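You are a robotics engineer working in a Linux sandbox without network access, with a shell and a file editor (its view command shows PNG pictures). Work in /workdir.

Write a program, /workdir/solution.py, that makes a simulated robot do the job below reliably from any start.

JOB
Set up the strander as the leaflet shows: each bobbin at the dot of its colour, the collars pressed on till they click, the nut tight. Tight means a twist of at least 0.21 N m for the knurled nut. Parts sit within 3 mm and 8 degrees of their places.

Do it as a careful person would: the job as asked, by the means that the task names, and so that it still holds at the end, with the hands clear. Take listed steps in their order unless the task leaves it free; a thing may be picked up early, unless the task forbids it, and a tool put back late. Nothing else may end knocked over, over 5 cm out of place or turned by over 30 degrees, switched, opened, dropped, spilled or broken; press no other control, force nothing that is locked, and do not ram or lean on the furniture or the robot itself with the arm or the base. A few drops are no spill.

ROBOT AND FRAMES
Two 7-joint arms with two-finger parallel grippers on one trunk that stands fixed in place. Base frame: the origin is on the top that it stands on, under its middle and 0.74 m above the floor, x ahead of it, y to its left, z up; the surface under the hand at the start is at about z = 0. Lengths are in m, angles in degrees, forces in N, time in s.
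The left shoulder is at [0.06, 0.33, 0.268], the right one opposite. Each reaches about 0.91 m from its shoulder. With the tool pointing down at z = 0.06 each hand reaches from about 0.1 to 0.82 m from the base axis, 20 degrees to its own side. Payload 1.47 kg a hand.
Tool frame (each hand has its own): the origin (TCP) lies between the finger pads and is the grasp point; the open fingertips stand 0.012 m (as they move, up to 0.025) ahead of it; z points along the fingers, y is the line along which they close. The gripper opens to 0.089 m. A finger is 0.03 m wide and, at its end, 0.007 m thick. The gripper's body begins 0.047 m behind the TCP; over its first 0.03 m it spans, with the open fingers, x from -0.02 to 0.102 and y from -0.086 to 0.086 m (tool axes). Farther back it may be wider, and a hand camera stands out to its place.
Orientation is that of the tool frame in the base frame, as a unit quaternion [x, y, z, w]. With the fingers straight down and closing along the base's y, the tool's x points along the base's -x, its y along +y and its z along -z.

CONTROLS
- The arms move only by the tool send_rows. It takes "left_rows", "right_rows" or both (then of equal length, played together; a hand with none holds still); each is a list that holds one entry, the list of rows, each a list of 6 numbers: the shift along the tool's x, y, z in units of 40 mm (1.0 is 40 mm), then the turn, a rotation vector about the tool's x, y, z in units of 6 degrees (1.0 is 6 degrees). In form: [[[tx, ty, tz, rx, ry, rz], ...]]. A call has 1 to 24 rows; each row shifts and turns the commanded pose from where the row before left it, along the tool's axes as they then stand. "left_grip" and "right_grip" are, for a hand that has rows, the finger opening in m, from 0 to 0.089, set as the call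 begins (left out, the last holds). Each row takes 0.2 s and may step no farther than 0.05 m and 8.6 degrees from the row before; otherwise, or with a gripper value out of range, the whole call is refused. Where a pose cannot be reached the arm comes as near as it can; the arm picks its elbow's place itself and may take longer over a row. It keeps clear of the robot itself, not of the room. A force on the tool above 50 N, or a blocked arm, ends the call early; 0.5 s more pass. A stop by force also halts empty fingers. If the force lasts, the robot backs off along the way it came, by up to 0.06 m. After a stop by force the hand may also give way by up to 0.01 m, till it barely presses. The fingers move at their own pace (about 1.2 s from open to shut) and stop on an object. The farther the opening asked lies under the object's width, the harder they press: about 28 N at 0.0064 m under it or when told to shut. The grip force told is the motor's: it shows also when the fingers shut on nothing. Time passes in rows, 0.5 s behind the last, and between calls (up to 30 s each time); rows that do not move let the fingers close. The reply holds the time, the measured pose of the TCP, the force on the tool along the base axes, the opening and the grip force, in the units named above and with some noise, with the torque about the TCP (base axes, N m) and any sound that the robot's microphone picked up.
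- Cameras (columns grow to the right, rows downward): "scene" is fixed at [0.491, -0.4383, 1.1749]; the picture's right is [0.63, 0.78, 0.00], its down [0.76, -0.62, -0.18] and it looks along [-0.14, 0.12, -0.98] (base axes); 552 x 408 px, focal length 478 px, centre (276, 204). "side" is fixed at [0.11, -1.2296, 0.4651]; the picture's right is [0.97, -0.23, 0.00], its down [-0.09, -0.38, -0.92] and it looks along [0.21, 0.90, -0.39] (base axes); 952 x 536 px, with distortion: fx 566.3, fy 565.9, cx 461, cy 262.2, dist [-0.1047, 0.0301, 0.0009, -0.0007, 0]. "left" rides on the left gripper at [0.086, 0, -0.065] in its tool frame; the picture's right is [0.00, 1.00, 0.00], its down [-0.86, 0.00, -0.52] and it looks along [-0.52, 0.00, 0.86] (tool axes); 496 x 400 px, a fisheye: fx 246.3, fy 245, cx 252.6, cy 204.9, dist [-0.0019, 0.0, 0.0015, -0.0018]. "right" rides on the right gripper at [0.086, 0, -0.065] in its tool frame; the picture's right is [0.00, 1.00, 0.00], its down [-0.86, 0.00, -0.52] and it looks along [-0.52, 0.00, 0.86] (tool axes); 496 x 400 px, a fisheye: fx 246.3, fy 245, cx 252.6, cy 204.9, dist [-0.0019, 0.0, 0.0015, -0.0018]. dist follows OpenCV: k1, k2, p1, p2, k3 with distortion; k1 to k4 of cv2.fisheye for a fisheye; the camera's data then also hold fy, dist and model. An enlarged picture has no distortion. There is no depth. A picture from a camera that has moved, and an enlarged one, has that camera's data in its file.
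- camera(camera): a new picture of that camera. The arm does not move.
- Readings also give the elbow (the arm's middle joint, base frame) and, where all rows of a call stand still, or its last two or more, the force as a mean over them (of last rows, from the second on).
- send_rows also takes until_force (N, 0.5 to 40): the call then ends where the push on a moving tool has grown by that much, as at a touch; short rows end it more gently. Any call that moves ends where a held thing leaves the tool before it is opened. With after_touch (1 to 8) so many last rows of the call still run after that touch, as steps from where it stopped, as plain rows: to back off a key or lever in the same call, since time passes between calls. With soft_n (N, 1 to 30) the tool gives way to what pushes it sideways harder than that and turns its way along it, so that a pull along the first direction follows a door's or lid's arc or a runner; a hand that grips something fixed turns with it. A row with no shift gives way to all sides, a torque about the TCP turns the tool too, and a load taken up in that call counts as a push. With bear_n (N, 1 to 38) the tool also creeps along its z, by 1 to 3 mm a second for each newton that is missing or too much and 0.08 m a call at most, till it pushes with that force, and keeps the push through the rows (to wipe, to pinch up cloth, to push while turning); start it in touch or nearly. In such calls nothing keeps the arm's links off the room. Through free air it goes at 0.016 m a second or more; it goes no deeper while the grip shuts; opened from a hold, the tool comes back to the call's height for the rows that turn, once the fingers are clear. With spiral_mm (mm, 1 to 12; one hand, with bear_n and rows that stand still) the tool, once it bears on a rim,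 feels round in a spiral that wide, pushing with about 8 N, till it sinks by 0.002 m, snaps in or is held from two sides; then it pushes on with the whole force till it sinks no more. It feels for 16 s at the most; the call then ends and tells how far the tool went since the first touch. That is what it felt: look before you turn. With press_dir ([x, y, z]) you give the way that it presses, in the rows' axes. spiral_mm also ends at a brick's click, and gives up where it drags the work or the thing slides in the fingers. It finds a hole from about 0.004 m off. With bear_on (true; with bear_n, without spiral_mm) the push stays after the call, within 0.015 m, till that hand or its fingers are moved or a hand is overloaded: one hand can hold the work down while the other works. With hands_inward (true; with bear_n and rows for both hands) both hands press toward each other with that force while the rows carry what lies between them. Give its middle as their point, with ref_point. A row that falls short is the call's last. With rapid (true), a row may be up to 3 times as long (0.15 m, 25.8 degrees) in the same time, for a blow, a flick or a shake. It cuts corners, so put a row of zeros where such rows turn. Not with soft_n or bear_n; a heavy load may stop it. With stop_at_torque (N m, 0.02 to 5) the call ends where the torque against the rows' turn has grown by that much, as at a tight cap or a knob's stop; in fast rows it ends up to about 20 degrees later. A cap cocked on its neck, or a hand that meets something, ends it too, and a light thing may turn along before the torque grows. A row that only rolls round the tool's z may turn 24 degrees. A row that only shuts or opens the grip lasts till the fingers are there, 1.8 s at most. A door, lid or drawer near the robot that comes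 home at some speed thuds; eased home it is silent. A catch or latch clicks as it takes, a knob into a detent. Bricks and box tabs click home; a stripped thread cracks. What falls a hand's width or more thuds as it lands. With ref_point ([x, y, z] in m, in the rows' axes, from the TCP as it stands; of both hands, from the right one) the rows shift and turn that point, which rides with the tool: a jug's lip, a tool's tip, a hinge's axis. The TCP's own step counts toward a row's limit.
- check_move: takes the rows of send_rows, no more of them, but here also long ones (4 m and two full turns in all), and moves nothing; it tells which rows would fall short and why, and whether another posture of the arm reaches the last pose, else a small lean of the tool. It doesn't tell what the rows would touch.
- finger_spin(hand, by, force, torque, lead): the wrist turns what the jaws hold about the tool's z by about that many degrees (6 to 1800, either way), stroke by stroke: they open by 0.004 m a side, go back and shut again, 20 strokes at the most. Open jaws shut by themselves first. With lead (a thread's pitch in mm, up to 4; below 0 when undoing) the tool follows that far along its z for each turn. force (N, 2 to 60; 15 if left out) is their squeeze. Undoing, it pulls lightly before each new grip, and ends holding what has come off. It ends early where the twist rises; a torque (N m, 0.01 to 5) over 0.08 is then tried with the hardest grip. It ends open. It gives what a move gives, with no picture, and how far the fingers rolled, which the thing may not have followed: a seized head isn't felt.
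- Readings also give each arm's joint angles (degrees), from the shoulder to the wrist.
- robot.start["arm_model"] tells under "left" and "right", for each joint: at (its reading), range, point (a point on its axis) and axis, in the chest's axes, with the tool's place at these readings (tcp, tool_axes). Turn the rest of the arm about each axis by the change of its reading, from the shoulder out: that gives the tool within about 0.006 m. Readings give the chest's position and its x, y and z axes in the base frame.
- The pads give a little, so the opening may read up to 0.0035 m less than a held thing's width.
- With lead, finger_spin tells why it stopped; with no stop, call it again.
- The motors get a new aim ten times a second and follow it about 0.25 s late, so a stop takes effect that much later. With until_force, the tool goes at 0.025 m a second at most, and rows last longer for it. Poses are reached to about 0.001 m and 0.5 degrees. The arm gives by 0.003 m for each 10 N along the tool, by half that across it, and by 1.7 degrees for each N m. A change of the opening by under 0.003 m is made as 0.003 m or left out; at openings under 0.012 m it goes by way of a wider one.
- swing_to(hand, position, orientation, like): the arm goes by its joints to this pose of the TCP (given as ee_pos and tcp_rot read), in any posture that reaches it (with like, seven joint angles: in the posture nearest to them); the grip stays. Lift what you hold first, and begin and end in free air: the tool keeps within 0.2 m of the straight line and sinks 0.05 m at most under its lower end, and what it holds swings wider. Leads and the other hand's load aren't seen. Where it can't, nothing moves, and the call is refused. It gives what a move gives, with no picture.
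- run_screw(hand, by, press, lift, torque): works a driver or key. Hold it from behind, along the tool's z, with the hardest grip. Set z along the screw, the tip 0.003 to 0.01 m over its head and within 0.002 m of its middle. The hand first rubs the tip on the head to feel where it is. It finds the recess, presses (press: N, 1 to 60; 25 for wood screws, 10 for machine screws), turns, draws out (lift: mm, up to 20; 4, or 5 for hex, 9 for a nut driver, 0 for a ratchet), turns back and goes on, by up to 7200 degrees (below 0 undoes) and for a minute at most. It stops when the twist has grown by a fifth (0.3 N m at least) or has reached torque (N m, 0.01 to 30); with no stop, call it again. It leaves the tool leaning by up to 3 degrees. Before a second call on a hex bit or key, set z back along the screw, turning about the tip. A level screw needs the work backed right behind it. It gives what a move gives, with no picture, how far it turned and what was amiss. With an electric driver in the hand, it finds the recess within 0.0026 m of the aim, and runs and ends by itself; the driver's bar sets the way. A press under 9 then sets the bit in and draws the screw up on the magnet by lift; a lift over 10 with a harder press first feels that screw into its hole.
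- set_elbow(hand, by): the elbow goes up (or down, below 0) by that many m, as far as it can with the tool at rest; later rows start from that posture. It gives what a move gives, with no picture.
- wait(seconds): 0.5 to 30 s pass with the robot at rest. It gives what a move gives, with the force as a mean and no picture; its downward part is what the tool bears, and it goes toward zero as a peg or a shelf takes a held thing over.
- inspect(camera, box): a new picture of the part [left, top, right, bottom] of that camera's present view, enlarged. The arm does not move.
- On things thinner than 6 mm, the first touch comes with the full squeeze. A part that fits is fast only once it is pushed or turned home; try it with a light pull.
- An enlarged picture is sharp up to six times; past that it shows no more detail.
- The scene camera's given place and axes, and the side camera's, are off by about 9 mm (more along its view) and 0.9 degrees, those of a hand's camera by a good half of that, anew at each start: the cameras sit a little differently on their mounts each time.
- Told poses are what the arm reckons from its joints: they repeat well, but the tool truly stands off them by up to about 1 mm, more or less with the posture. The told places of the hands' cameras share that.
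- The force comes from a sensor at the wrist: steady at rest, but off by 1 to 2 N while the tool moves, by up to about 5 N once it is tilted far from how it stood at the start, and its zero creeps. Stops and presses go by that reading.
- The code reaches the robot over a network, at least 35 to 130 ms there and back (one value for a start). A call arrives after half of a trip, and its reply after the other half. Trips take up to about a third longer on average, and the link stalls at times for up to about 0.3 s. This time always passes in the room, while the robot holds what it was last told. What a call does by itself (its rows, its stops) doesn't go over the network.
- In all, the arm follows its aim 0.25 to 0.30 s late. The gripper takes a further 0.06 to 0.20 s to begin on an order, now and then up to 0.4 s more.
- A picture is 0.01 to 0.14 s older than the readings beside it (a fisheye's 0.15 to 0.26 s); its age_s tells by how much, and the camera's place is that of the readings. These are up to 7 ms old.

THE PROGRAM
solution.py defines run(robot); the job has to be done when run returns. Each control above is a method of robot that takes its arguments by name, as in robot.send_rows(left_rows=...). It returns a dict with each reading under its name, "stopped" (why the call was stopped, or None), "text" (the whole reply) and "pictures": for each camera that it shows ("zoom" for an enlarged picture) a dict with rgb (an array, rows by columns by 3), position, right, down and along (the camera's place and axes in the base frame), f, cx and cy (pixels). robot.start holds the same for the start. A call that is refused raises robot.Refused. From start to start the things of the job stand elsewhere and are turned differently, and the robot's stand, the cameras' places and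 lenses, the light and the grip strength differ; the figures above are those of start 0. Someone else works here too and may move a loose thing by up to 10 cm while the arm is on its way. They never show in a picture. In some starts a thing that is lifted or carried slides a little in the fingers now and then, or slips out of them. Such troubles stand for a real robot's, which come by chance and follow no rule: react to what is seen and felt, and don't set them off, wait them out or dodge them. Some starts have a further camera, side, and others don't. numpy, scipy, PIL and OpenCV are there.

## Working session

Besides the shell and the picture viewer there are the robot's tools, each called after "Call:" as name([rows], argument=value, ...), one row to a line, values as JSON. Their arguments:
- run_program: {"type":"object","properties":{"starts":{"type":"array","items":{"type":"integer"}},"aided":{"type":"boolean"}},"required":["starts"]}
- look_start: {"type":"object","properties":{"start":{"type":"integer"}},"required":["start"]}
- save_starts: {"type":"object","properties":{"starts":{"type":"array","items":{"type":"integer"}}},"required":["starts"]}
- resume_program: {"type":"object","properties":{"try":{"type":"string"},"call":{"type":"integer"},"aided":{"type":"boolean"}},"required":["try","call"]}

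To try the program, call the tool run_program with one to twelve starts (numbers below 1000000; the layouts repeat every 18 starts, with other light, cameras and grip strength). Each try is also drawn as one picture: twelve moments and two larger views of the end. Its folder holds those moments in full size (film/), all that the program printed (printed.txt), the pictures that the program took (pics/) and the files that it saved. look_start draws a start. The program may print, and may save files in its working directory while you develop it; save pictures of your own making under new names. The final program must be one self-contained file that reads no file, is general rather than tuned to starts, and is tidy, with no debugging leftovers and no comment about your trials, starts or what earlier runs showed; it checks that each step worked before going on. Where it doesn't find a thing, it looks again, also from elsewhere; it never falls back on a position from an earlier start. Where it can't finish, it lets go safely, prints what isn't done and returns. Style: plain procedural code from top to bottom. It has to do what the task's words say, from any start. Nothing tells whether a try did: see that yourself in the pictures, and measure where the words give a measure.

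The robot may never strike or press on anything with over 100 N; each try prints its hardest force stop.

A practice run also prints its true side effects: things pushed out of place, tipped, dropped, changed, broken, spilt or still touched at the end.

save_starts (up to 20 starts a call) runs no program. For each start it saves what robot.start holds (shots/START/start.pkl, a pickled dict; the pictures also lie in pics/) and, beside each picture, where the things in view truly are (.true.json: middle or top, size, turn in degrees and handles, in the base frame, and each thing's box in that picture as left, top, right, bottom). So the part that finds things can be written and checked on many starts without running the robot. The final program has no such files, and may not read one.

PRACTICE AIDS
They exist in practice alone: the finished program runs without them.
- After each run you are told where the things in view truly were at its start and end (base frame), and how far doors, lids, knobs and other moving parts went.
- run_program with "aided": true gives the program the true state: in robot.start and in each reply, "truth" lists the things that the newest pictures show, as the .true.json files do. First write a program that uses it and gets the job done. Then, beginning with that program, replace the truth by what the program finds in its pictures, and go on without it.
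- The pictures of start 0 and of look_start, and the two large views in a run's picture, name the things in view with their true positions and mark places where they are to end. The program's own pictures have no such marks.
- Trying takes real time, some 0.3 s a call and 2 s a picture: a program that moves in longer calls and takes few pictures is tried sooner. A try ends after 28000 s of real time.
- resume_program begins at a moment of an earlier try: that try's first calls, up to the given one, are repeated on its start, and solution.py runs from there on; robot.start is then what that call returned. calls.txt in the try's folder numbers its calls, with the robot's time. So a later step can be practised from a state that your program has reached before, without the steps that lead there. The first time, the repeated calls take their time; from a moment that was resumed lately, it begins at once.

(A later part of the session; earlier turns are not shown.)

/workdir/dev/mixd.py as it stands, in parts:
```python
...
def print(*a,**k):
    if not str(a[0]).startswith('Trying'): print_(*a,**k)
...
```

View /workdir/pics/dots_048.png

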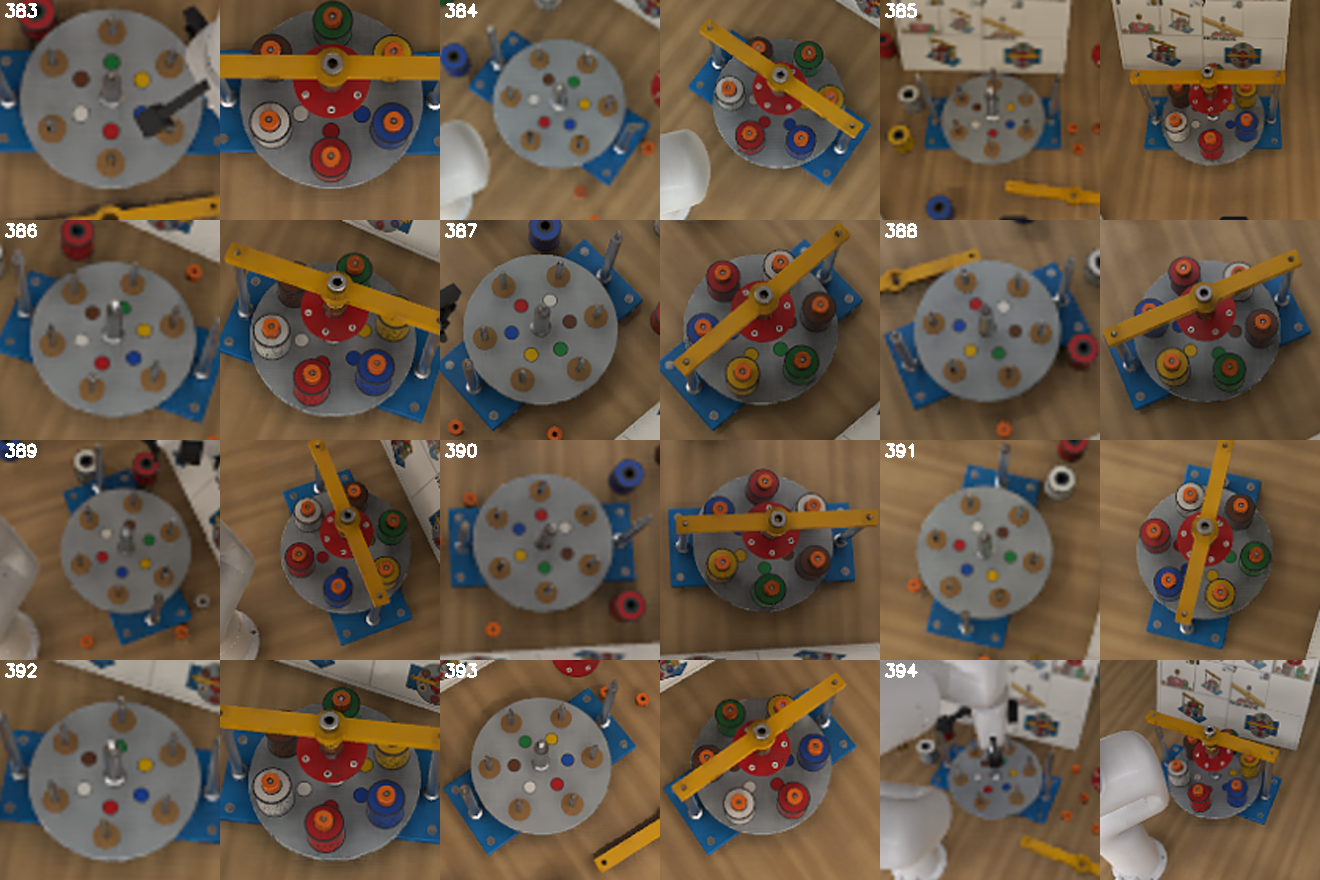

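Call:
run_program(starts=[365,395,396,397,398,399,400,403,408,411,416,418])

```text
start 365: the program ran to its end; ended at 1577 s after 1088 calls; force stops 0; side effects: none; picture: runs/049_start365/film.png
truly, at the start (base frame, m): red core bobbin middle [0.436, 0.15, 0.025], turned 158.0 degrees; blue core bobbin middle [0.199, 0.329, 0.025], turned -147.0 degrees; yellow core bobbin middle [0.412, 0.353, 0.025], turned -176.0 degrees; green core bobbin middle [0.429, 0.439, 0.025], turned 106.0 degrees; brown core bobbin middle [0.149, 0.436, 0.025], turned -109.0 degrees; white core bobbin middle [0.334, 0.289, 0.025], turned 163.0 degrees; lay plate middle [0.488, -0.191, 0.009], turned 65.0 degrees; die bridge middle [0.164, 0.05, 0.008], turned 99.0 degrees; closing die middle [0.167, -0.299, 0.011], turned -172.0 degrees; locking collar middle [0.39, -0.167, 0.008], turned -165.0 degrees; locking collar middle [0.202, -0.157, 0.008], turned -172.0 degrees; locking collar middle [0.27, -0.241, 0.008], turned -165.0 degrees; locking collar middle [0.237, -0.107, 0.008], turned 172.0 degrees; locking collar middle [0.311, -0.188, 0.008], turned -171.0 degrees; locking collar middle [0.449, -0.324, 0.008], turned 19.0 degrees; knurled nut middle [0.347, -0.338, 0.011], turned 46.0 degrees
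truly, at the end (base frame, m): red core bobbin middle [0.238, 0.05, 0.065], turned 84.0 degrees; blue core bobbin middle [0.281, -0.026, 0.065], turned 62.0 degrees; yellow core bobbin middle [0.369, -0.026, 0.065], turned 170.0 degrees; green core bobbin middle [0.413, 0.049, 0.065], turned 121.0 degrees; brown core bobbin middle [0.369, 0.126, 0.065], turned -139.0 degrees; white core bobbin middle [0.281, 0.126, 0.065], turned 163.0 degrees; lay plate middle [0.325, 0.05, 0.134], turned 90.0 degrees; die bridge middle [0.325, 0.049, 0.193], turned 90.0 degrees; closing die middle [0.325, 0.049, 0.203], turned -172.0 degrees; locking collar middle [0.281, 0.126, 0.099], turned -166.0 degrees; locking collar middle [0.369, -0.026, 0.099], turned -172.0 degrees; locking collar middle [0.369, 0.126, 0.099], turned 54.0 degrees; locking collar middle [0.413, 0.05, 0.099], turned 112.0 degrees; locking collar middle [0.281, -0.026, 0.099], turned 175.0 degrees; locking collar middle [0.237, 0.05, 0.099], turned 16.0 degrees; knurled nut middle [0.325, 0.05, 0.153], turned 28.0 degrees
Trying again: the left hand was stopped in row 2 (left hand): the held thing left the tool; the commanded pose is now the measured one.
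Trying again: the collar does not click this way up.
The strander is set up.

start 395: the program ran to its end; ended at 1362 s after 875 calls; force stops 0; side effects: none; picture: runs/049_start395/film.png
truly, at the start (base frame, m): red core bobbin middle [0.435, 0.136, 0.025], turned -73.0 degrees; blue core bobbin middle [0.227, 0.098, 0.025], turned -156.0 degrees; yellow core bobbin middle [0.385, 0.263, 0.025], turned 66.0 degrees; green core bobbin middle [0.494, 0.295, 0.025], turned -132.0 degrees; brown core bobbin middle [0.135, 0.247, 0.025], turned -24.0 degrees; white core bobbin middle [0.258, 0.189, 0.025], turned 151.0 degrees; lay plate middle [0.452, -0.21, 0.009], turned -133.0 degrees; die bridge middle [0.232, -0.512, 0.008], turned 105.0 degrees; closing die middle [0.182, -0.113, 0.011], turned 30.0 degrees; locking collar middle [0.231, -0.263, 0.008], turned -77.0 degrees; locking collar middle [0.275, -0.32, 0.008], turned -177.0 degrees; locking collar middle [0.39, -0.496, 0.008], turned -39.0 degrees; locking collar middle [0.321, -0.281, 0.008], turned -148.0 degrees; locking collar middle [0.327, -0.223, 0.008], turned -148.0 degrees; locking collar middle [0.361, -0.402, 0.008], turned -42.0 degrees; knurled nut middle [0.627, -0.329, 0.011], turned -1.0 degrees
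truly, at the end (base frame, m): red core bobbin middle [0.238, -0.05, 0.065], turned -110.0 degrees; blue core bobbin middle [0.281, -0.126, 0.065], turned -156.0 degrees; yellow core bobbin middle [0.369, -0.127, 0.065], turned 66.0 degrees; green core bobbin middle [0.413, -0.05, 0.065], turned -103.0 degrees; brown core bobbin middle [0.369, 0.026, 0.065], turned -9.0 degrees; white core bobbin middle [0.282, 0.026, 0.065], turned 166.0 degrees; lay plate middle [0.325, -0.05, 0.134], turned -150.0 degrees; die bridge middle [0.325, -0.05, 0.193], turned 90.0 degrees; closing die middle [0.325, -0.05, 0.203], turned 60.0 degrees; locking collar middle [0.413, -0.05, 0.099], turned -78.0 degrees; locking collar middle [0.369, -0.126, 0.099], turned -162.0 degrees; locking collar middle [0.237, -0.05, 0.099], turned -41.0 degrees; locking collar middle [0.281, -0.126, 0.099], turned -148.0 degrees; locking collar middle [0.369, 0.026, 0.099], turned -103.0 degrees; locking collar middle [0.281, 0.026, 0.099], turned -42.0 degrees; knurled nut middle [0.325, -0.05, 0.153], turned -19.0 degrees
Trying again: the red bobbin is not where it was.
The strander is set up.

start 396: the program ran to its end; ended at 1375 s after 927 calls; force stops 0; side effects: none; picture: runs/049_start396/film.png
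truly, at the start (base frame, m): red core bobbin middle [0.435, -0.11, 0.025], turned 43.0 degrees; blue core bobbin middle [0.182, -0.038, 0.025], turned 56.0 degrees; yellow core bobbin middle [0.331, 0.079, 0.025], turned -159.0 degrees; green core bobbin middle [0.543, 0.009, 0.025], turned 21.0 degrees; brown core bobbin middle [0.223, 0.085, 0.025], turned 39.0 degrees; white core bobbin middle [0.271, -0.008, 0.025], turned -78.0 degrees; lay plate middle [0.459, -0.696, 0.009], turned -98.0 degrees; die bridge middle [0.148, -0.581, 0.008], turned -54.0 degrees; closing die middle [0.451, -0.46, 0.011], turned 164.0 degrees; locking collar middle [0.235, -0.374, 0.008], turned 63.0 degrees; locking collar middle [0.422, -0.407, 0.008], turned -20.0 degrees; locking collar middle [0.406, -0.517, 0.008], turned -179.0 degrees; locking collar middle [0.283, -0.501, 0.008], turned 165.0 degrees; locking collar middle [0.347, -0.452, 0.008], turned -177.0 degrees; locking collar middle [0.446, -0.564, 0.008], turned -126.0 degrees; knurled nut middle [0.61, -0.555, 0.011], turned 39.0 degrees
truly, at the end (base frame, m): red core bobbin middle [0.237, -0.249, 0.065], turned 42.0 degrees; blue core bobbin middle [0.281, -0.326, 0.065], turned 7.0 degrees; yellow core bobbin middle [0.369, -0.326, 0.065], turned -159.0 degrees; green core bobbin middle [0.413, -0.25, 0.065], turned -9.0 degrees; brown core bobbin middle [0.369, -0.174, 0.065], turned 39.0 degrees; white core bobbin middle [0.282, -0.174, 0.065], turned -48.0 degrees; lay plate middle [0.325, -0.25, 0.134], turned -90.0 degrees; die bridge middle [0.325, -0.25, 0.193], turned -90.0 degrees; closing die middle [0.325, -0.25, 0.203], turned 153.0 degrees; locking collar middle [0.369, -0.174, 0.099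], turned 75.0 degrees; locking collar middle [0.369, -0.326, 0.099], turned -21.0 degrees; locking collar middle [0.237, -0.25, 0.099], turned -179.0 degrees; locking collar middle [0.281, -0.326, 0.099], turned 165.0 degrees; locking collar middle [0.413, -0.25, 0.099], turned -178.0 degrees; locking collar middle [0.281, -0.174, 0.099], turned -111.0 degrees; knurled nut middle [0.325, -0.25, 0.153], turned 24.0 degrees
Trying again: the right hand was stopped in row 11 (right hand): the held thing left the tool; the commanded pose is now the measured one.
Trying again: the right hand was stopped in row 7 (right hand): the held thing left the tool; the commanded pose is now the measured one.
The strander is set up.

start 397: the program ran to its end; ended at 1157 s after 784 calls; force stops 0; side effects: none; picture: runs/049_start397/film.png
truly, at the start (base frame, m): red core bobbin middle [0.441, -0.085, 0.025], turned -133.0 degrees; blue core bobbin middle [0.202, -0.136, 0.025], turned 94.0 degrees; yellow core bobbin middle [0.245, -0.01, 0.025], turned -175.0 degrees; green core bobbin middle [0.449, 0.056, 0.025], turned 80.0 degrees; brown core bobbin middle [0.146, -0.014, 0.025], turned 58.0 degrees; white core bobbin middle [0.343, 0.008, 0.025], turned 166.0 degrees; lay plate middle [0.544, -0.598, 0.009], turned -35.0 degrees; die bridge middle [0.085, -0.631, 0.008], turned -63.0 degrees; closing die middle [0.304, -0.736, 0.011], turned 6.0 degrees; locking collar middle [0.278, -0.424, 0.008], turned 153.0 degrees; locking collar middle [0.211, -0.49, 0.008], turned 104.0 degrees; locking collar middle [0.28, -0.552, 0.008], turned 164.0 degrees; locking collar middle [0.474, -0.319, 0.008], turned -24.0 degrees; locking collar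 middle [0.383, -0.486, 0.008], turned -16.0 degrees; locking collar middle [0.39, -0.621, 0.008], turned -134.0 degrees; knurled nut middle [0.463, -0.712, 0.011], turned 118.0 degrees
truly, at the end (base frame, m): red core bobbin middle [0.237, -0.25, 0.065], turned -134.0 degrees; blue core bobbin middle [0.281, -0.326, 0.065], turned 64.0 degrees; yellow core bobbin middle [0.369, -0.326, 0.065], turned -175.0 degrees; green core bobbin middle [0.413, -0.249, 0.065], turned 65.0 degrees; brown core bobbin middle [0.369, -0.174, 0.065], turned 58.0 degrees; white core bobbin middle [0.281, -0.173, 0.065], turned 135.0 degrees; lay plate middle [0.325, -0.25, 0.134], turned -30.0 degrees; die bridge middle [0.325, -0.249, 0.193], turned -90.0 degrees; closing die middle [0.325, -0.25, 0.203], turned 6.0 degrees; locking collar middle [0.369, -0.174, 0.099], turned 168.0 degrees; locking collar middle [0.413, -0.25, 0.099], turned 102.0 degrees; locking collar middle [0.281, -0.174, 0.099], turned -166.0 degrees; locking collar middle [0.369, -0.326, 0.099], turned -39.0 degrees; locking collar middle [0.281, -0.326, 0.099], turned -16.0 degrees; locking collar middle [0.237, -0.25, 0.099], turned -134.0 degrees; knurled nut middle [0.325, -0.25, 0.153], turned 100.0 degrees
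The strander is set up.

start 398: the program ran to its end; ended at 1240 s after 817 calls; force stops 0; side effects: none; picture: runs/049_start398/film.png
truly, at the start (base frame, m): red core bobbin middle [0.421, 0.155, 0.025], turned 151.0 degrees; blue core bobbin middle [0.233, 0.125, 0.025], turned -145.0 degrees; yellow core bobbin middle [0.347, 0.313, 0.025], turned -119.0 degrees; green core bobbin middle [0.586, 0.277, 0.025], turned -120.0 degrees; brown core bobbin middle [0.219, 0.272, 0.025], turned 3.0 degrees; white core bobbin middle [0.333, 0.212, 0.025], turned -117.0 degrees; lay plate middle [0.451, -0.234, 0.009], turned 11.0 degrees; die bridge middle [0.327, -0.555, 0.008], turned -157.0 degrees; closing die middle [0.363, -0.426, 0.011], turned -140.0 degrees; locking collar middle [0.184, -0.094, 0.008], turned 123.0 degrees; locking collar middle [0.184, -0.269, 0.008], turned 37.0 degrees; locking collar middle [0.29, -0.369, 0.008], turned 172.0 degrees; locking collar middle [0.304, -0.238, 0.008], turned 160.0 degrees; locking collar middle [0.297, -0.294, 0.008], turned 149.0 degrees; locking collar middle [0.353, -0.298, 0.008], turned 145.0 degrees; knurled nut middle [0.488, -0.346, 0.011], turned 22.0 degrees
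truly, at the end (base frame, m): red core bobbin middle [0.237, -0.05, 0.065], turned 61.0 degrees; blue core bobbin middle [0.281, -0.126, 0.065], turned -145.0 degrees; yellow core bobbin middle [0.369, -0.126, 0.065], turned -134.0 degrees; green core bobbin middle [0.413, -0.05, 0.065], turned -90.0 degrees; brown core bobbin middle [0.369, 0.025, 0.065], turned 3.0 degrees; white core bobbin middle [0.281, 0.026, 0.065], turned -87.0 degrees; lay plate middle [0.325, -0.05, 0.134], turned 30.0 degrees; die bridge middle [0.324, -0.05, 0.193], turned -90.0 degrees; closing die middle [0.324, -0.05, 0.203], turned -140.0 degrees; locking collar middle [0.369, -0.126, 0.099], turned 123.0 degrees; locking collar middle [0.369, 0.026, 0.099], turned 38.0 degrees; locking collar middle [0.281, -0.126, 0.099], turned 172.0 degrees; locking collar middle [0.413, -0.05, 0.099], turned 160.0 degrees; locking collar middle [0.237, -0.05, 0.099], turned 149.0 degrees; locking collar middle [0.281, 0.026, 0.099], turned 159.0 degrees; knurled nut middle [0.325, -0.05, 0.153], turned 2.0 degrees
The strander is set up.

start 399: the program ran to its end; ended at 1437 s after 937 calls; force stops 0; side effects: none; picture: runs/049_start399/film.png
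truly, at the start (base frame, m): red core bobbin middle [0.455, 0.448, 0.025], turned 73.0 degrees; blue core bobbin middle [0.197, 0.456, 0.025], turned -78.0 degrees; yellow core bobbin middle [0.338, 0.57, 0.025], turned -178.0 degrees; green core bobbin middle [0.499, 0.533, 0.025], turned 51.0 degrees; brown core bobbin middle [0.19, 0.594, 0.025], turned -135.0 degrees; white core bobbin middle [0.34, 0.48, 0.025], turned -144.0 degrees; lay plate middle [0.463, 0.056, 0.009], turned 163.0 degrees; die bridge middle [0.106, -0.138, 0.008], turned 22.0 degrees; closing die middle [0.355, -0.102, 0.011], turned -95.0 degrees; locking collar middle [0.224, 0.158, 0.008], turned -118.0 degrees; locking collar middle [0.171, -0.025, 0.008], turned 164.0 degrees; locking collar middle [0.262, 0.034, 0.008], turned -146.0 degrees; locking collar middle [0.329, 0.053, 0.008], turned 140.0 degrees; locking collar middle [0.299, -0.059, 0.008], turned 174.0 degrees; locking collar middle [0.522, -0.035, 0.008], turned 102.0 degrees; knurled nut middle [0.552, -0.123, 0.011], turned -7.0 degrees
truly, at the end (base frame, m): red core bobbin middle [0.237, 0.25, 0.065], turned 51.0 degrees; blue core bobbin middle [0.282, 0.173, 0.065], turned -33.0 degrees; yellow core bobbin middle [0.369, 0.174, 0.065], turned -179.0 degrees; green core bobbin middle [0.413, 0.25, 0.065], turned 51.0 degrees; brown core bobbin middle [0.37, 0.326, 0.065], turned -138.0 degrees; white core bobbin middle [0.282, 0.326, 0.065], turned -159.0 degrees; lay plate middle [0.325, 0.25, 0.134], turned 150.0 degrees; die bridge middle [0.325, 0.25, 0.193], turned 90.0 degrees; closing die middle [0.325, 0.251, 0.203], turned -95.0 degrees; locking collar middle [0.413, 0.25, 0.099], turned -87.0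 degrees; locking collar middle [0.237, 0.25, 0.099], turned 163.0 degrees; locking collar middle [0.281, 0.174, 0.099], turned -116.0 degrees; locking collar middle [0.369, 0.326, 0.099], turned 166.0 degrees; locking collar middle [0.281, 0.326, 0.099], turned 175.0 degrees; locking collar middle [0.369, 0.174, 0.099], turned 103.0 degrees; knurled nut middle [0.325, 0.25, 0.153], turned -30.0 degrees
Trying again: the left hand was stopped in row 6 (left hand): the held thing left the tool; the commanded pose is now the measured one.
Trying again: the left hand was stopped in row 1 (left hand): the held thing left the tool; the commanded pose is now the measured one.
Trying again: the fingers missed the collar.
The strander is set up.

start 400: the program ran to its end; ended at 1280 s after 856 calls; force stops 0; side effects: none; picture: runs/049_start400/film.png
truly, at the start (base frame, m): red core bobbin middle [0.464, 0.332, 0.025], turned -177.0 degrees; blue core bobbin middle [0.182, 0.145, 0.025], turned -166.0 degrees; yellow core bobbin middle [0.237, 0.234, 0.025], turned 106.0 degrees; green core bobbin middle [0.433, 0.424, 0.025], turned 148.0 degrees; brown core bobbin middle [0.283, 0.373, 0.025], turned 121.0 degrees; white core bobbin middle [0.381, 0.301, 0.025], turned -33.0 degrees; lay plate middle [0.434, -0.216, 0.009], turned -86.0 degrees; die bridge middle [0.277, -0.42, 0.008], turned -160.0 degrees; closing die middle [0.432, -0.116, 0.011], turned -4.0 degrees; locking collar middle [0.211, -0.176, 0.008], turned -157.0 degrees; locking collar middle [0.21, -0.222, 0.008], turned 178.0 degrees; locking collar middle [0.315, -0.313, 0.008], turned 160.0 degrees; locking collar middle [0.413, -0.055, 0.008], turned 44.0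 degrees; locking collar middle [0.351, -0.24, 0.008], turned 160.0 degrees; locking collar middle [0.267, -0.313, 0.008], turned -126.0 degrees; knurled nut middle [0.552, -0.318, 0.011], turned -36.0 degrees
truly, at the end (base frame, m): red core bobbin middle [0.237, 0.05, 0.065], turned 153.0 degrees; blue core bobbin middle [0.281, -0.027, 0.065], turned -136.0 degrees; yellow core bobbin middle [0.369, -0.027, 0.065], turned 90.0 degrees; green core bobbin middle [0.413, 0.049, 0.065], turned 179.0 degrees; brown core bobbin middle [0.369, 0.125, 0.065], turned 121.0 degrees; white core bobbin middle [0.28, 0.126, 0.065], turned -49.0 degrees; lay plate middle [0.325, 0.05, 0.134], turned -90.0 degrees; die bridge middle [0.324, 0.05, 0.193], turned -90.0 degrees; closing die middle [0.324, 0.049, 0.203], turned -4.0 degrees; locking collar middle [0.281, -0.026, 0.099], turned -157.0 degrees; locking collar middle [0.413, 0.05, 0.099], turned 177.0 degrees; locking collar middle [0.237, 0.05, 0.099], turned 159.0 degrees; locking collar middle [0.369, 0.126, 0.099], turned -92.0 degrees; locking collar middle [0.281, 0.126, 0.099], turned 160.0 degrees; locking collar middle [0.369, -0.026, 0.099], turned -111.0 degrees; knurled nut middle [0.325, 0.05, 0.153], turned -51.0 degrees
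Trying again: the left hand was stopped in row 2 (left hand): the held thing left the tool; the commanded pose is now the measured one.
The strander is set up.

start 403: the program ran to its end; ended at 1592 s after 971 calls; force stops 0; side effects: none; picture: runs/049_start403/film.png
truly, at the start (base frame, m): red core bobbin middle [0.545, 0.342, 0.025], turned 169.0 degrees; blue core bobbin middle [0.107, 0.153, 0.025], turned -117.0 degrees; yellow core bobbin middle [0.27, 0.258, 0.025], turned 171.0 degrees; green core bobbin middle [0.389, 0.383, 0.025], turned 171.0 degrees; brown core bobbin middle [0.284, 0.371, 0.025], turned 104.0 degrees; white core bobbin middle [0.378, 0.251, 0.025], turned 94.0 degrees; lay plate middle [0.53, -0.253, 0.009], turned -78.0 degrees; die bridge middle [0.141, -0.13, 0.008], turned 81.0 degrees; closing die middle [0.301, -0.456, 0.011], turned -52.0 degrees; locking collar middle [0.252, -0.147, 0.008], turned -126.0 degrees; locking collar middle [0.307, -0.199, 0.008], turned 143.0 degrees; locking collar middle [0.258, -0.316, 0.008], turned -171.0 degrees; locking collar middle [0.306, -0.138, 0.008], turned -180.0 degrees; locking collar middle [0.257, -0.237, 0.008], turned -162.0 degrees; locking collar middle [0.397, -0.235, 0.008], turned 105.0 degrees; knurled nut middle [0.498, -0.371, 0.011], turned 46.0 degrees
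truly, at the end (base frame, m): red core bobbin middle [0.238, 0.05, 0.065], turned -42.0 degrees; blue core bobbin middle [0.281, -0.027, 0.065], turned 153.0 degrees; yellow core bobbin middle [0.368, -0.026, 0.065], turned 171.0 degrees; green core bobbin middle [0.412, 0.05, 0.065], turned -174.0 degrees; brown core bobbin middle [0.369, 0.126, 0.065], turned 104.0 degrees; white core bobbin middle [0.281, 0.126, 0.065], turned 94.0 degrees; lay plate middle [0.325, 0.05, 0.134], turned -90.0 degrees; die bridge middle [0.325, 0.049, 0.193], turned 90.0 degrees; closing die middle [0.325, 0.05, 0.203], turned -52.0 degrees; locking collar middle [0.369, -0.026, 0.099], turned -130.0 degrees; locking collar middle [0.237, 0.05, 0.099], turned 144.0 degrees; locking collar middle [0.413, 0.05, 0.099], turned -171.0 degrees; locking collar middle [0.369, 0.126, 0.099], turned 180.0 degrees; locking collar middle [0.281, -0.026, 0.099], turned -176.0 degrees; locking collar middle [0.281, 0.126, 0.099], turned 105.0 degrees; knurled nut middle [0.325, 0.05, 0.153], turned 94.0 degrees
Trying again: the left hand was stopped in row 1 (left hand): the held thing left the tool; the commanded pose is now the measured one.
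Trying again: the right hand was stopped in row 13 (right hand): the held thing left the tool; the commanded pose is now the measured one.
The strander is set up.

start 408: the program ran to its end; ended at 1229 s after 860 calls; force stops 0; side effects: none; picture: runs/049_start408/film.png
truly, at the start (base frame, m): red core bobbin middle [0.44, -0.112, 0.025], turned 168.0 degrees; blue core bobbin middle [0.213, -0.096, 0.025], turned -173.0 degrees; yellow core bobbin middle [0.367, 0.097, 0.025], turned 161.0 degrees; green core bobbin middle [0.43, -0.02, 0.025], turned -96.0 degrees; brown core bobbin middle [0.169, -0.009, 0.025], turned 145.0 degrees; white core bobbin middle [0.325, 0.0, 0.025], turned -123.0 degrees; lay plate middle [0.63, -0.583, 0.009], turned -62.0 degrees; die bridge middle [0.208, -0.746, 0.008], turned 162.0 degrees; closing die middle [0.19, -0.483, 0.011], turned -21.0 degrees; locking collar middle [0.24, -0.371, 0.008], turned -159.0 degrees; locking collar middle [0.316, -0.434, 0.008], turned -142.0 degrees; locking collar middle [0.146, -0.524, 0.008], turned 7.0 degrees; locking collar middle [0.47, -0.341, 0.008], turned -109.0 degrees; locking collar middle [0.372, -0.452, 0.008], turned 157.0 degrees; locking collar middle [0.382, -0.541, 0.008], turned -84.0 degrees; knurled nut middle [0.438, -0.467, 0.011], turned 152.0 degrees
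truly, at the end (base frame, m): red core bobbin middle [0.237, -0.25, 0.065], turned 153.0 degrees; blue core bobbin middle [0.281, -0.327, 0.065], turned 144.0 degrees; yellow core bobbin middle [0.369, -0.326, 0.065], turned 158.0 degrees; green core bobbin middle [0.413, -0.25, 0.065], turned -111.0 degrees; brown core bobbin middle [0.369, -0.174, 0.065], turned 145.0 degrees; white core bobbin middle [0.282, -0.174, 0.065], turned -156.0 degrees; lay plate middle [0.325, -0.25, 0.134], turned -30.0 degrees; die bridge middle [0.324, -0.25, 0.193], turned -90.0 degrees; closing die middle [0.324, -0.25, 0.203], turned -20.0 degrees; locking collar middle [0.369, -0.174, 0.099], turned -144.0 degrees; locking collar middle [0.413, -0.25, 0.099], turned -156.0 degrees; locking collar middle [0.237, -0.25, 0.099], turned 53.0 degrees; locking collar middle [0.369, -0.326, 0.099], turned -49.0 degrees; locking collar middle [0.281, -0.326, 0.099], turned 157.0 degrees; locking collar middle [0.281, -0.174, 0.099], turned -70.0 degrees; knurled nut middle [0.325, -0.25, 0.153], turned 134.0 degrees
Trying again: the right hand was stopped in row 1 (right hand): the held thing left the tool; the commanded pose is now the measured one.
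The strander is set up.

start 411: the program ran to its end; ended at 1700 s after 1213 calls; force stops 0; side effects: none; picture: runs/049_start411/film.png
truly, at the start (base frame, m): red core bobbin middle [0.716, -0.147, 0.025], turned -70.0 degrees; blue core bobbin middle [0.657, 0.173, 0.025], turned 144.0 degrees; yellow core bobbin middle [0.866, -0.011, 0.025], turned 127.0 degrees; green core bobbin middle [0.795, -0.289, 0.025], turned 172.0 degrees; brown core bobbin middle [0.812, 0.081, 0.025], turned 78.0 degrees; white core bobbin middle [0.796, -0.128, 0.025], turned 88.0 degrees; lay plate middle [0.365, -0.163, 0.009], turned -180.0 degrees; die bridge middle [0.425, 0.179, 0.008], turned -5.0 degrees; closing die middle [0.185, -0.1, 0.011], turned 0.0 degrees; locking collar middle [0.369, -0.067, 0.008], turned 104.0 degrees; locking collar middle [0.262, 0.066, 0.008], turned 71.0 degrees; locking collar middle [0.202, 0.103, 0.008], turned -106.0 degrees; locking collar middle [0.325, -0.018, 0.008], turned 172.0 degrees; locking collar middle [0.272, -0.159, 0.008], turned 105.0 degrees; locking collar middle [0.229, 0.004, 0.008], turned -141.0 degrees; knurled nut middle [0.129, -0.134, 0.011], turned 51.0 degrees
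truly, at the end (base frame, m): red core bobbin middle [0.55, 0.063, 0.065], turned -23.0 degrees; blue core bobbin middle [0.474, 0.019, 0.065], turned 170.0 degrees; yellow core bobbin middle [0.474, -0.069, 0.065], turned 96.0 degrees; green core bobbin middle [0.55, -0.113, 0.065], turned -68.0 degrees; brown core bobbin middle [0.626, -0.069, 0.065], turned 63.0 degrees; white core bobbin middle [0.626, 0.019, 0.065], turned 74.0 degrees; lay plate middle [0.55, -0.025, 0.134], turned -120.0 degrees; die bridge middle [0.55, -0.025, 0.193], turned 0.0 degrees; closing die middle [0.55, -0.024, 0.203], turned 4.0 degrees; locking collar middle [0.626, -0.069, 0.099], turned 104.0 degrees; locking collar middle [0.474, 0.019, 0.099], turned 71.0 degrees; locking collar middle [0.55, 0.063, 0.099], turned -106.0 degrees; locking collar middle [0.474, -0.069, 0.099], turned 173.0 degrees; locking collar middle [0.55, -0.113, 0.099], turned 105.0 degrees; locking collar middle [0.626, 0.019, 0.099], turned -118.0 degrees; knurled nut middle [0.55, -0.025, 0.153], turned 33.0 degrees
Trying again: the blue bobbin is not where it was.
Trying again: the plate is no longer between the pads.
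Trying again: the left hand was stopped in row 1 (left hand): the held thing left the tool; the commanded pose is now the measured one.
The strander is set up.

start 416: the program ran to its end; ended at 1431 s after 894 calls; force stops 0; side effects: none; picture: runs/049_start416/film.png
truly, at the start (base frame, m): red core bobbin middle [0.421, 0.155, 0.025], turned 151.0 degrees; blue core bobbin middle [0.233, 0.125, 0.025], turned -145.0 degrees; yellow core bobbin middle [0.347, 0.313, 0.025], turned -119.0 degrees; green core bobbin middle [0.586, 0.278, 0.025], turned -120.0 degrees; brown core bobbin middle [0.219, 0.272, 0.025], turned 3.0 degrees; white core bobbin middle [0.333, 0.212, 0.025], turned -117.0 degrees; lay plate middle [0.451, -0.234, 0.009], turned 11.0 degrees; die bridge middle [0.327, -0.555, 0.008], turned -157.0 degrees; closing die middle [0.363, -0.426, 0.011], turned -140.0 degrees; locking collar middle [0.184, -0.094, 0.008], turned 123.0 degrees; locking collar middle [0.184, -0.269, 0.008], turned 38.0 degrees; locking collar middle [0.29, -0.368, 0.008], turned 172.0 degrees; locking collar middle [0.304, -0.238, 0.008], turned 160.0 degrees; locking collar middle [0.297, -0.294, 0.008], turned 149.0 degrees; locking collar middle [0.353, -0.298, 0.008], turned 145.0 degrees; knurled nut middle [0.488, -0.346, 0.011], turned 22.0 degrees
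truly, at the end (base frame, m): red core bobbin middle [0.237, -0.049, 0.065], turned 121.0 degrees; blue core bobbin middle [0.281, -0.126, 0.065], turned -145.0 degrees; yellow core bobbin middle [0.369, -0.126, 0.065], turned -135.0 degrees; green core bobbin middle [0.413, -0.05, 0.065], turned -90.0 degrees; brown core bobbin middle [0.369, 0.026, 0.065], turned 3.0 degrees; white core bobbin middle [0.281, 0.026, 0.065], turned -87.0 degrees; lay plate middle [0.325, -0.05, 0.134], turned 30.0 degrees; die bridge middle [0.325, -0.049, 0.193], turned -90.0 degrees; closing die middle [0.325, -0.049, 0.203], turned -140.0 degrees; locking collar middle [0.281, -0.126, 0.099], turned 122.0 degrees; locking collar middle [0.369, 0.026, 0.099], turned 39.0 degrees; locking collar middle [0.237, -0.05, 0.099], turned 172.0 degrees; locking collar middle [0.413, -0.05, 0.099], turned 160.0 degrees; locking collar middle [0.369, -0.126, 0.099], turned 148.0 degrees; locking collar middle [0.281, 0.026, 0.099], turned 160.0 degrees; knurled nut middle [0.325, -0.05, 0.153], turned 3.0 degrees
Trying again: the fingers missed the collar.
The strander is set up.

start 418: the program ran to its end; ended at 1285 s after 875 calls; force stops 0; side effects: none; picture: runs/049_start418/film.png
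truly, at the start (base frame, m): red core bobbin middle [0.464, 0.332, 0.025], turned -177.0 degrees; blue core bobbin middle [0.182, 0.145, 0.025], turned -166.0 degrees; yellow core bobbin middle [0.237, 0.234, 0.025], turned 106.0 degrees; green core bobbin middle [0.433, 0.424, 0.025], turned 148.0 degrees; brown core bobbin middle [0.283, 0.373, 0.025], turned 121.0 degrees; white core bobbin middle [0.381, 0.301, 0.025], turned -33.0 degrees; lay plate middle [0.434, -0.216, 0.009], turned -86.0 degrees; die bridge middle [0.277, -0.42, 0.008], turned -160.0 degrees; closing die middle [0.432, -0.116, 0.011], turned -4.0 degrees; locking collar middle [0.211, -0.176, 0.008], turned -157.0 degrees; locking collar middle [0.21, -0.222, 0.008], turned 178.0 degrees; locking collar middle [0.315, -0.313, 0.008], turned 160.0 degrees; locking collar middle [0.413, -0.055, 0.008], turned 44.0 degrees; locking collar middle [0.351, -0.24, 0.008], turned 160.0 degrees; locking collar middle [0.267, -0.313, 0.008], turned -126.0 degrees; knurled nut middle [0.552, -0.318, 0.011], turned -36.0 degrees
truly, at the end (base frame, m): red core bobbin middle [0.237, 0.049, 0.065], turned 153.0 degrees; blue core bobbin middle [0.281, -0.026, 0.065], turned -136.0 degrees; yellow core bobbin middle [0.368, -0.026, 0.065], turned 91.0 degrees; green core bobbin middle [0.413, 0.049, 0.065], turned 149.0 degrees; brown core bobbin middle [0.369, 0.126, 0.065], turned 121.0 degrees; white core bobbin middle [0.281, 0.126, 0.065], turned -49.0 degrees; lay plate middle [0.325, 0.05, 0.134], turned -90.0 degrees; die bridge middle [0.325, 0.049, 0.193], turned -90.0 degrees; closing die middle [0.325, 0.049, 0.203], turned -4.0 degrees; locking collar middle [0.369, -0.026, 0.099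], turned -167.0 degrees; locking collar middle [0.413, 0.05, 0.099], turned 177.0 degrees; locking collar middle [0.237, 0.05, 0.099], turned 160.0 degrees; locking collar middle [0.369, 0.126, 0.099], turned -77.0 degrees; locking collar middle [0.281, 0.126, 0.099], turned 160.0 degrees; locking collar middle [0.281, -0.026, 0.099], turned -125.0 degrees; knurled nut middle [0.325, 0.05, 0.153], turned -53.0 degrees
Trying again: the fingers missed the collar.
The strander is set up.
```

```bash
cd /workdir; python3 dev/dots.py 049; for d in runs/048_* runs/049_*; do echo "$d slips=$(grep -cE 'held thing left|no longer between' $d/printed.txt) gone=$(grep -cE 'not where it was|fingers missed' $d/printed.txt) other=$(grep 'Trying' $d/printed.txt | grep -vcE 'held thing left|no longer between|not where it was|fingers missed')"; done
```

```text
runs/048_start383 slips=0 gone=1 other=0
runs/048_start384 slips=0 gone=0 other=0
runs/048_start385 slips=0 gone=1 other=0
runs/048_start386 slips=2 gone=1 other=0
runs/048_start387 slips=0 gone=0 other=0
runs/048_start388 slips=0 gone=0 other=0
runs/048_start389 slips=0 gone=0 other=0
runs/048_start390 slips=0 gone=0 other=0
runs/048_start391 slips=0 gone=0 other=0
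runs/048_start392 slips=1 gone=1 other=0
runs/048_start393 slips=0 gone=0 other=0
runs/048_start394 slips=0 gone=0 other=0
runs/049_start365 slips=1 gone=0 other=1
runs/049_start395 slips=0 gone=1 other=0
runs/049_start396 slips=2 gone=0 other=0
runs/049_start397 slips=0 gone=0 other=0
runs/049_start398 slips=0 gone=0 other=0
runs/049_start399 slips=2 gone=1 other=0
runs/049_start400 slips=1 gone=0 other=0
runs/049_start403 slips=2 gone=0 other=0
runs/049_start408 slips=1 gone=0 other=0
runs/049_start411 slips=2 gone=1 other=0
runs/049_start416 slips=0 gone=1 other=0
runs/049_start418 slips=0 gone=1 other=0
```

View /workdir/pics/dots_049.png

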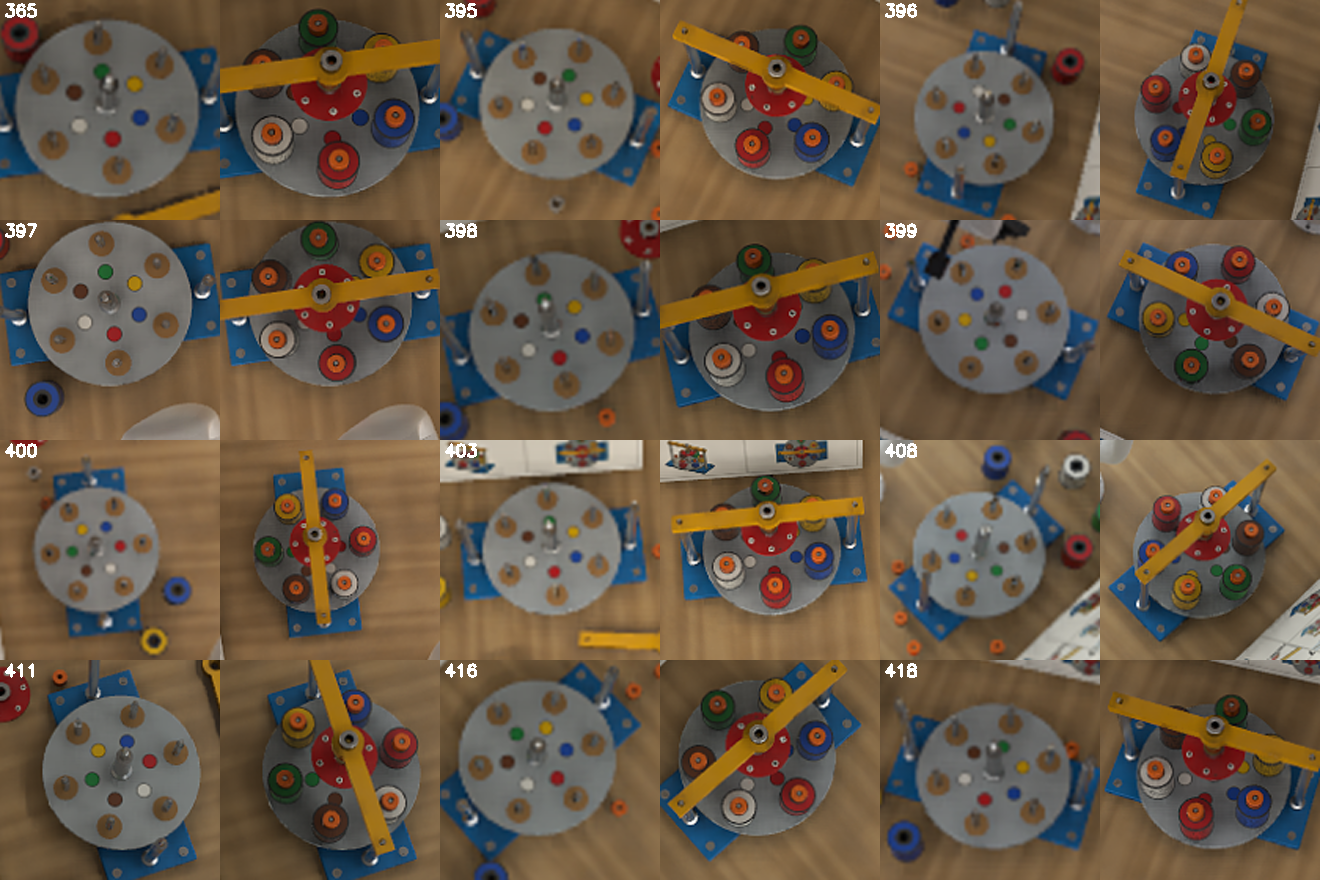

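```bash
cd /workdir; cat > dev/zooms.py <<'E'
import glob,sys,re,numpy as np,cv2
rows=[]
for r in sys.argv[2:]:
    d=glob.glob('runs/*_start%s'%r); d=sorted(d)[-1]
    z=sorted(glob.glob(d+'/pics/*_zoom.png'),key=lambda p:int(re.findall(r'/(\d+)_',p)[-1]))
    t=[cv2.resize(cv2.imread(p),(76,76),interpolation=cv2.INTER_AREA) for p in z]
    t=t[8:]
    cv2.putText(t[0],r,(2,16),0,0.6,(255,255,255),2)
    while len(t)%20: t.append(np.zeros_like(t[0]))
    rows+=[np.hstack(t[i:i+20]) for i in range(0,len(t),20)]+[np.full((6,1520,3),255,np.uint8)]
    print(d,len(z))
cv2.imwrite(sys.argv[1],np.vstack(rows))
E
python3 dev/zooms.py pics/z1.png 386 392 365; python3 dev/zooms.py pics/z2.png 396 399 400;  python3 dev/zooms.py pics/z3.png 403 408 411; tail -3 runs/049_start396/calls.txt
```

```text
runs/048_start386 73
runs/048_start392 71
runs/049_start365 77
runs/049_start396 71
runs/049_start399 74
runs/049_start400 69
runs/049_start403 76
runs/049_start408 68
runs/049_start411 75
925 1373.3 s send_rows
926 1374.2 s set_elbow
927 1375.1 s send_rows
```

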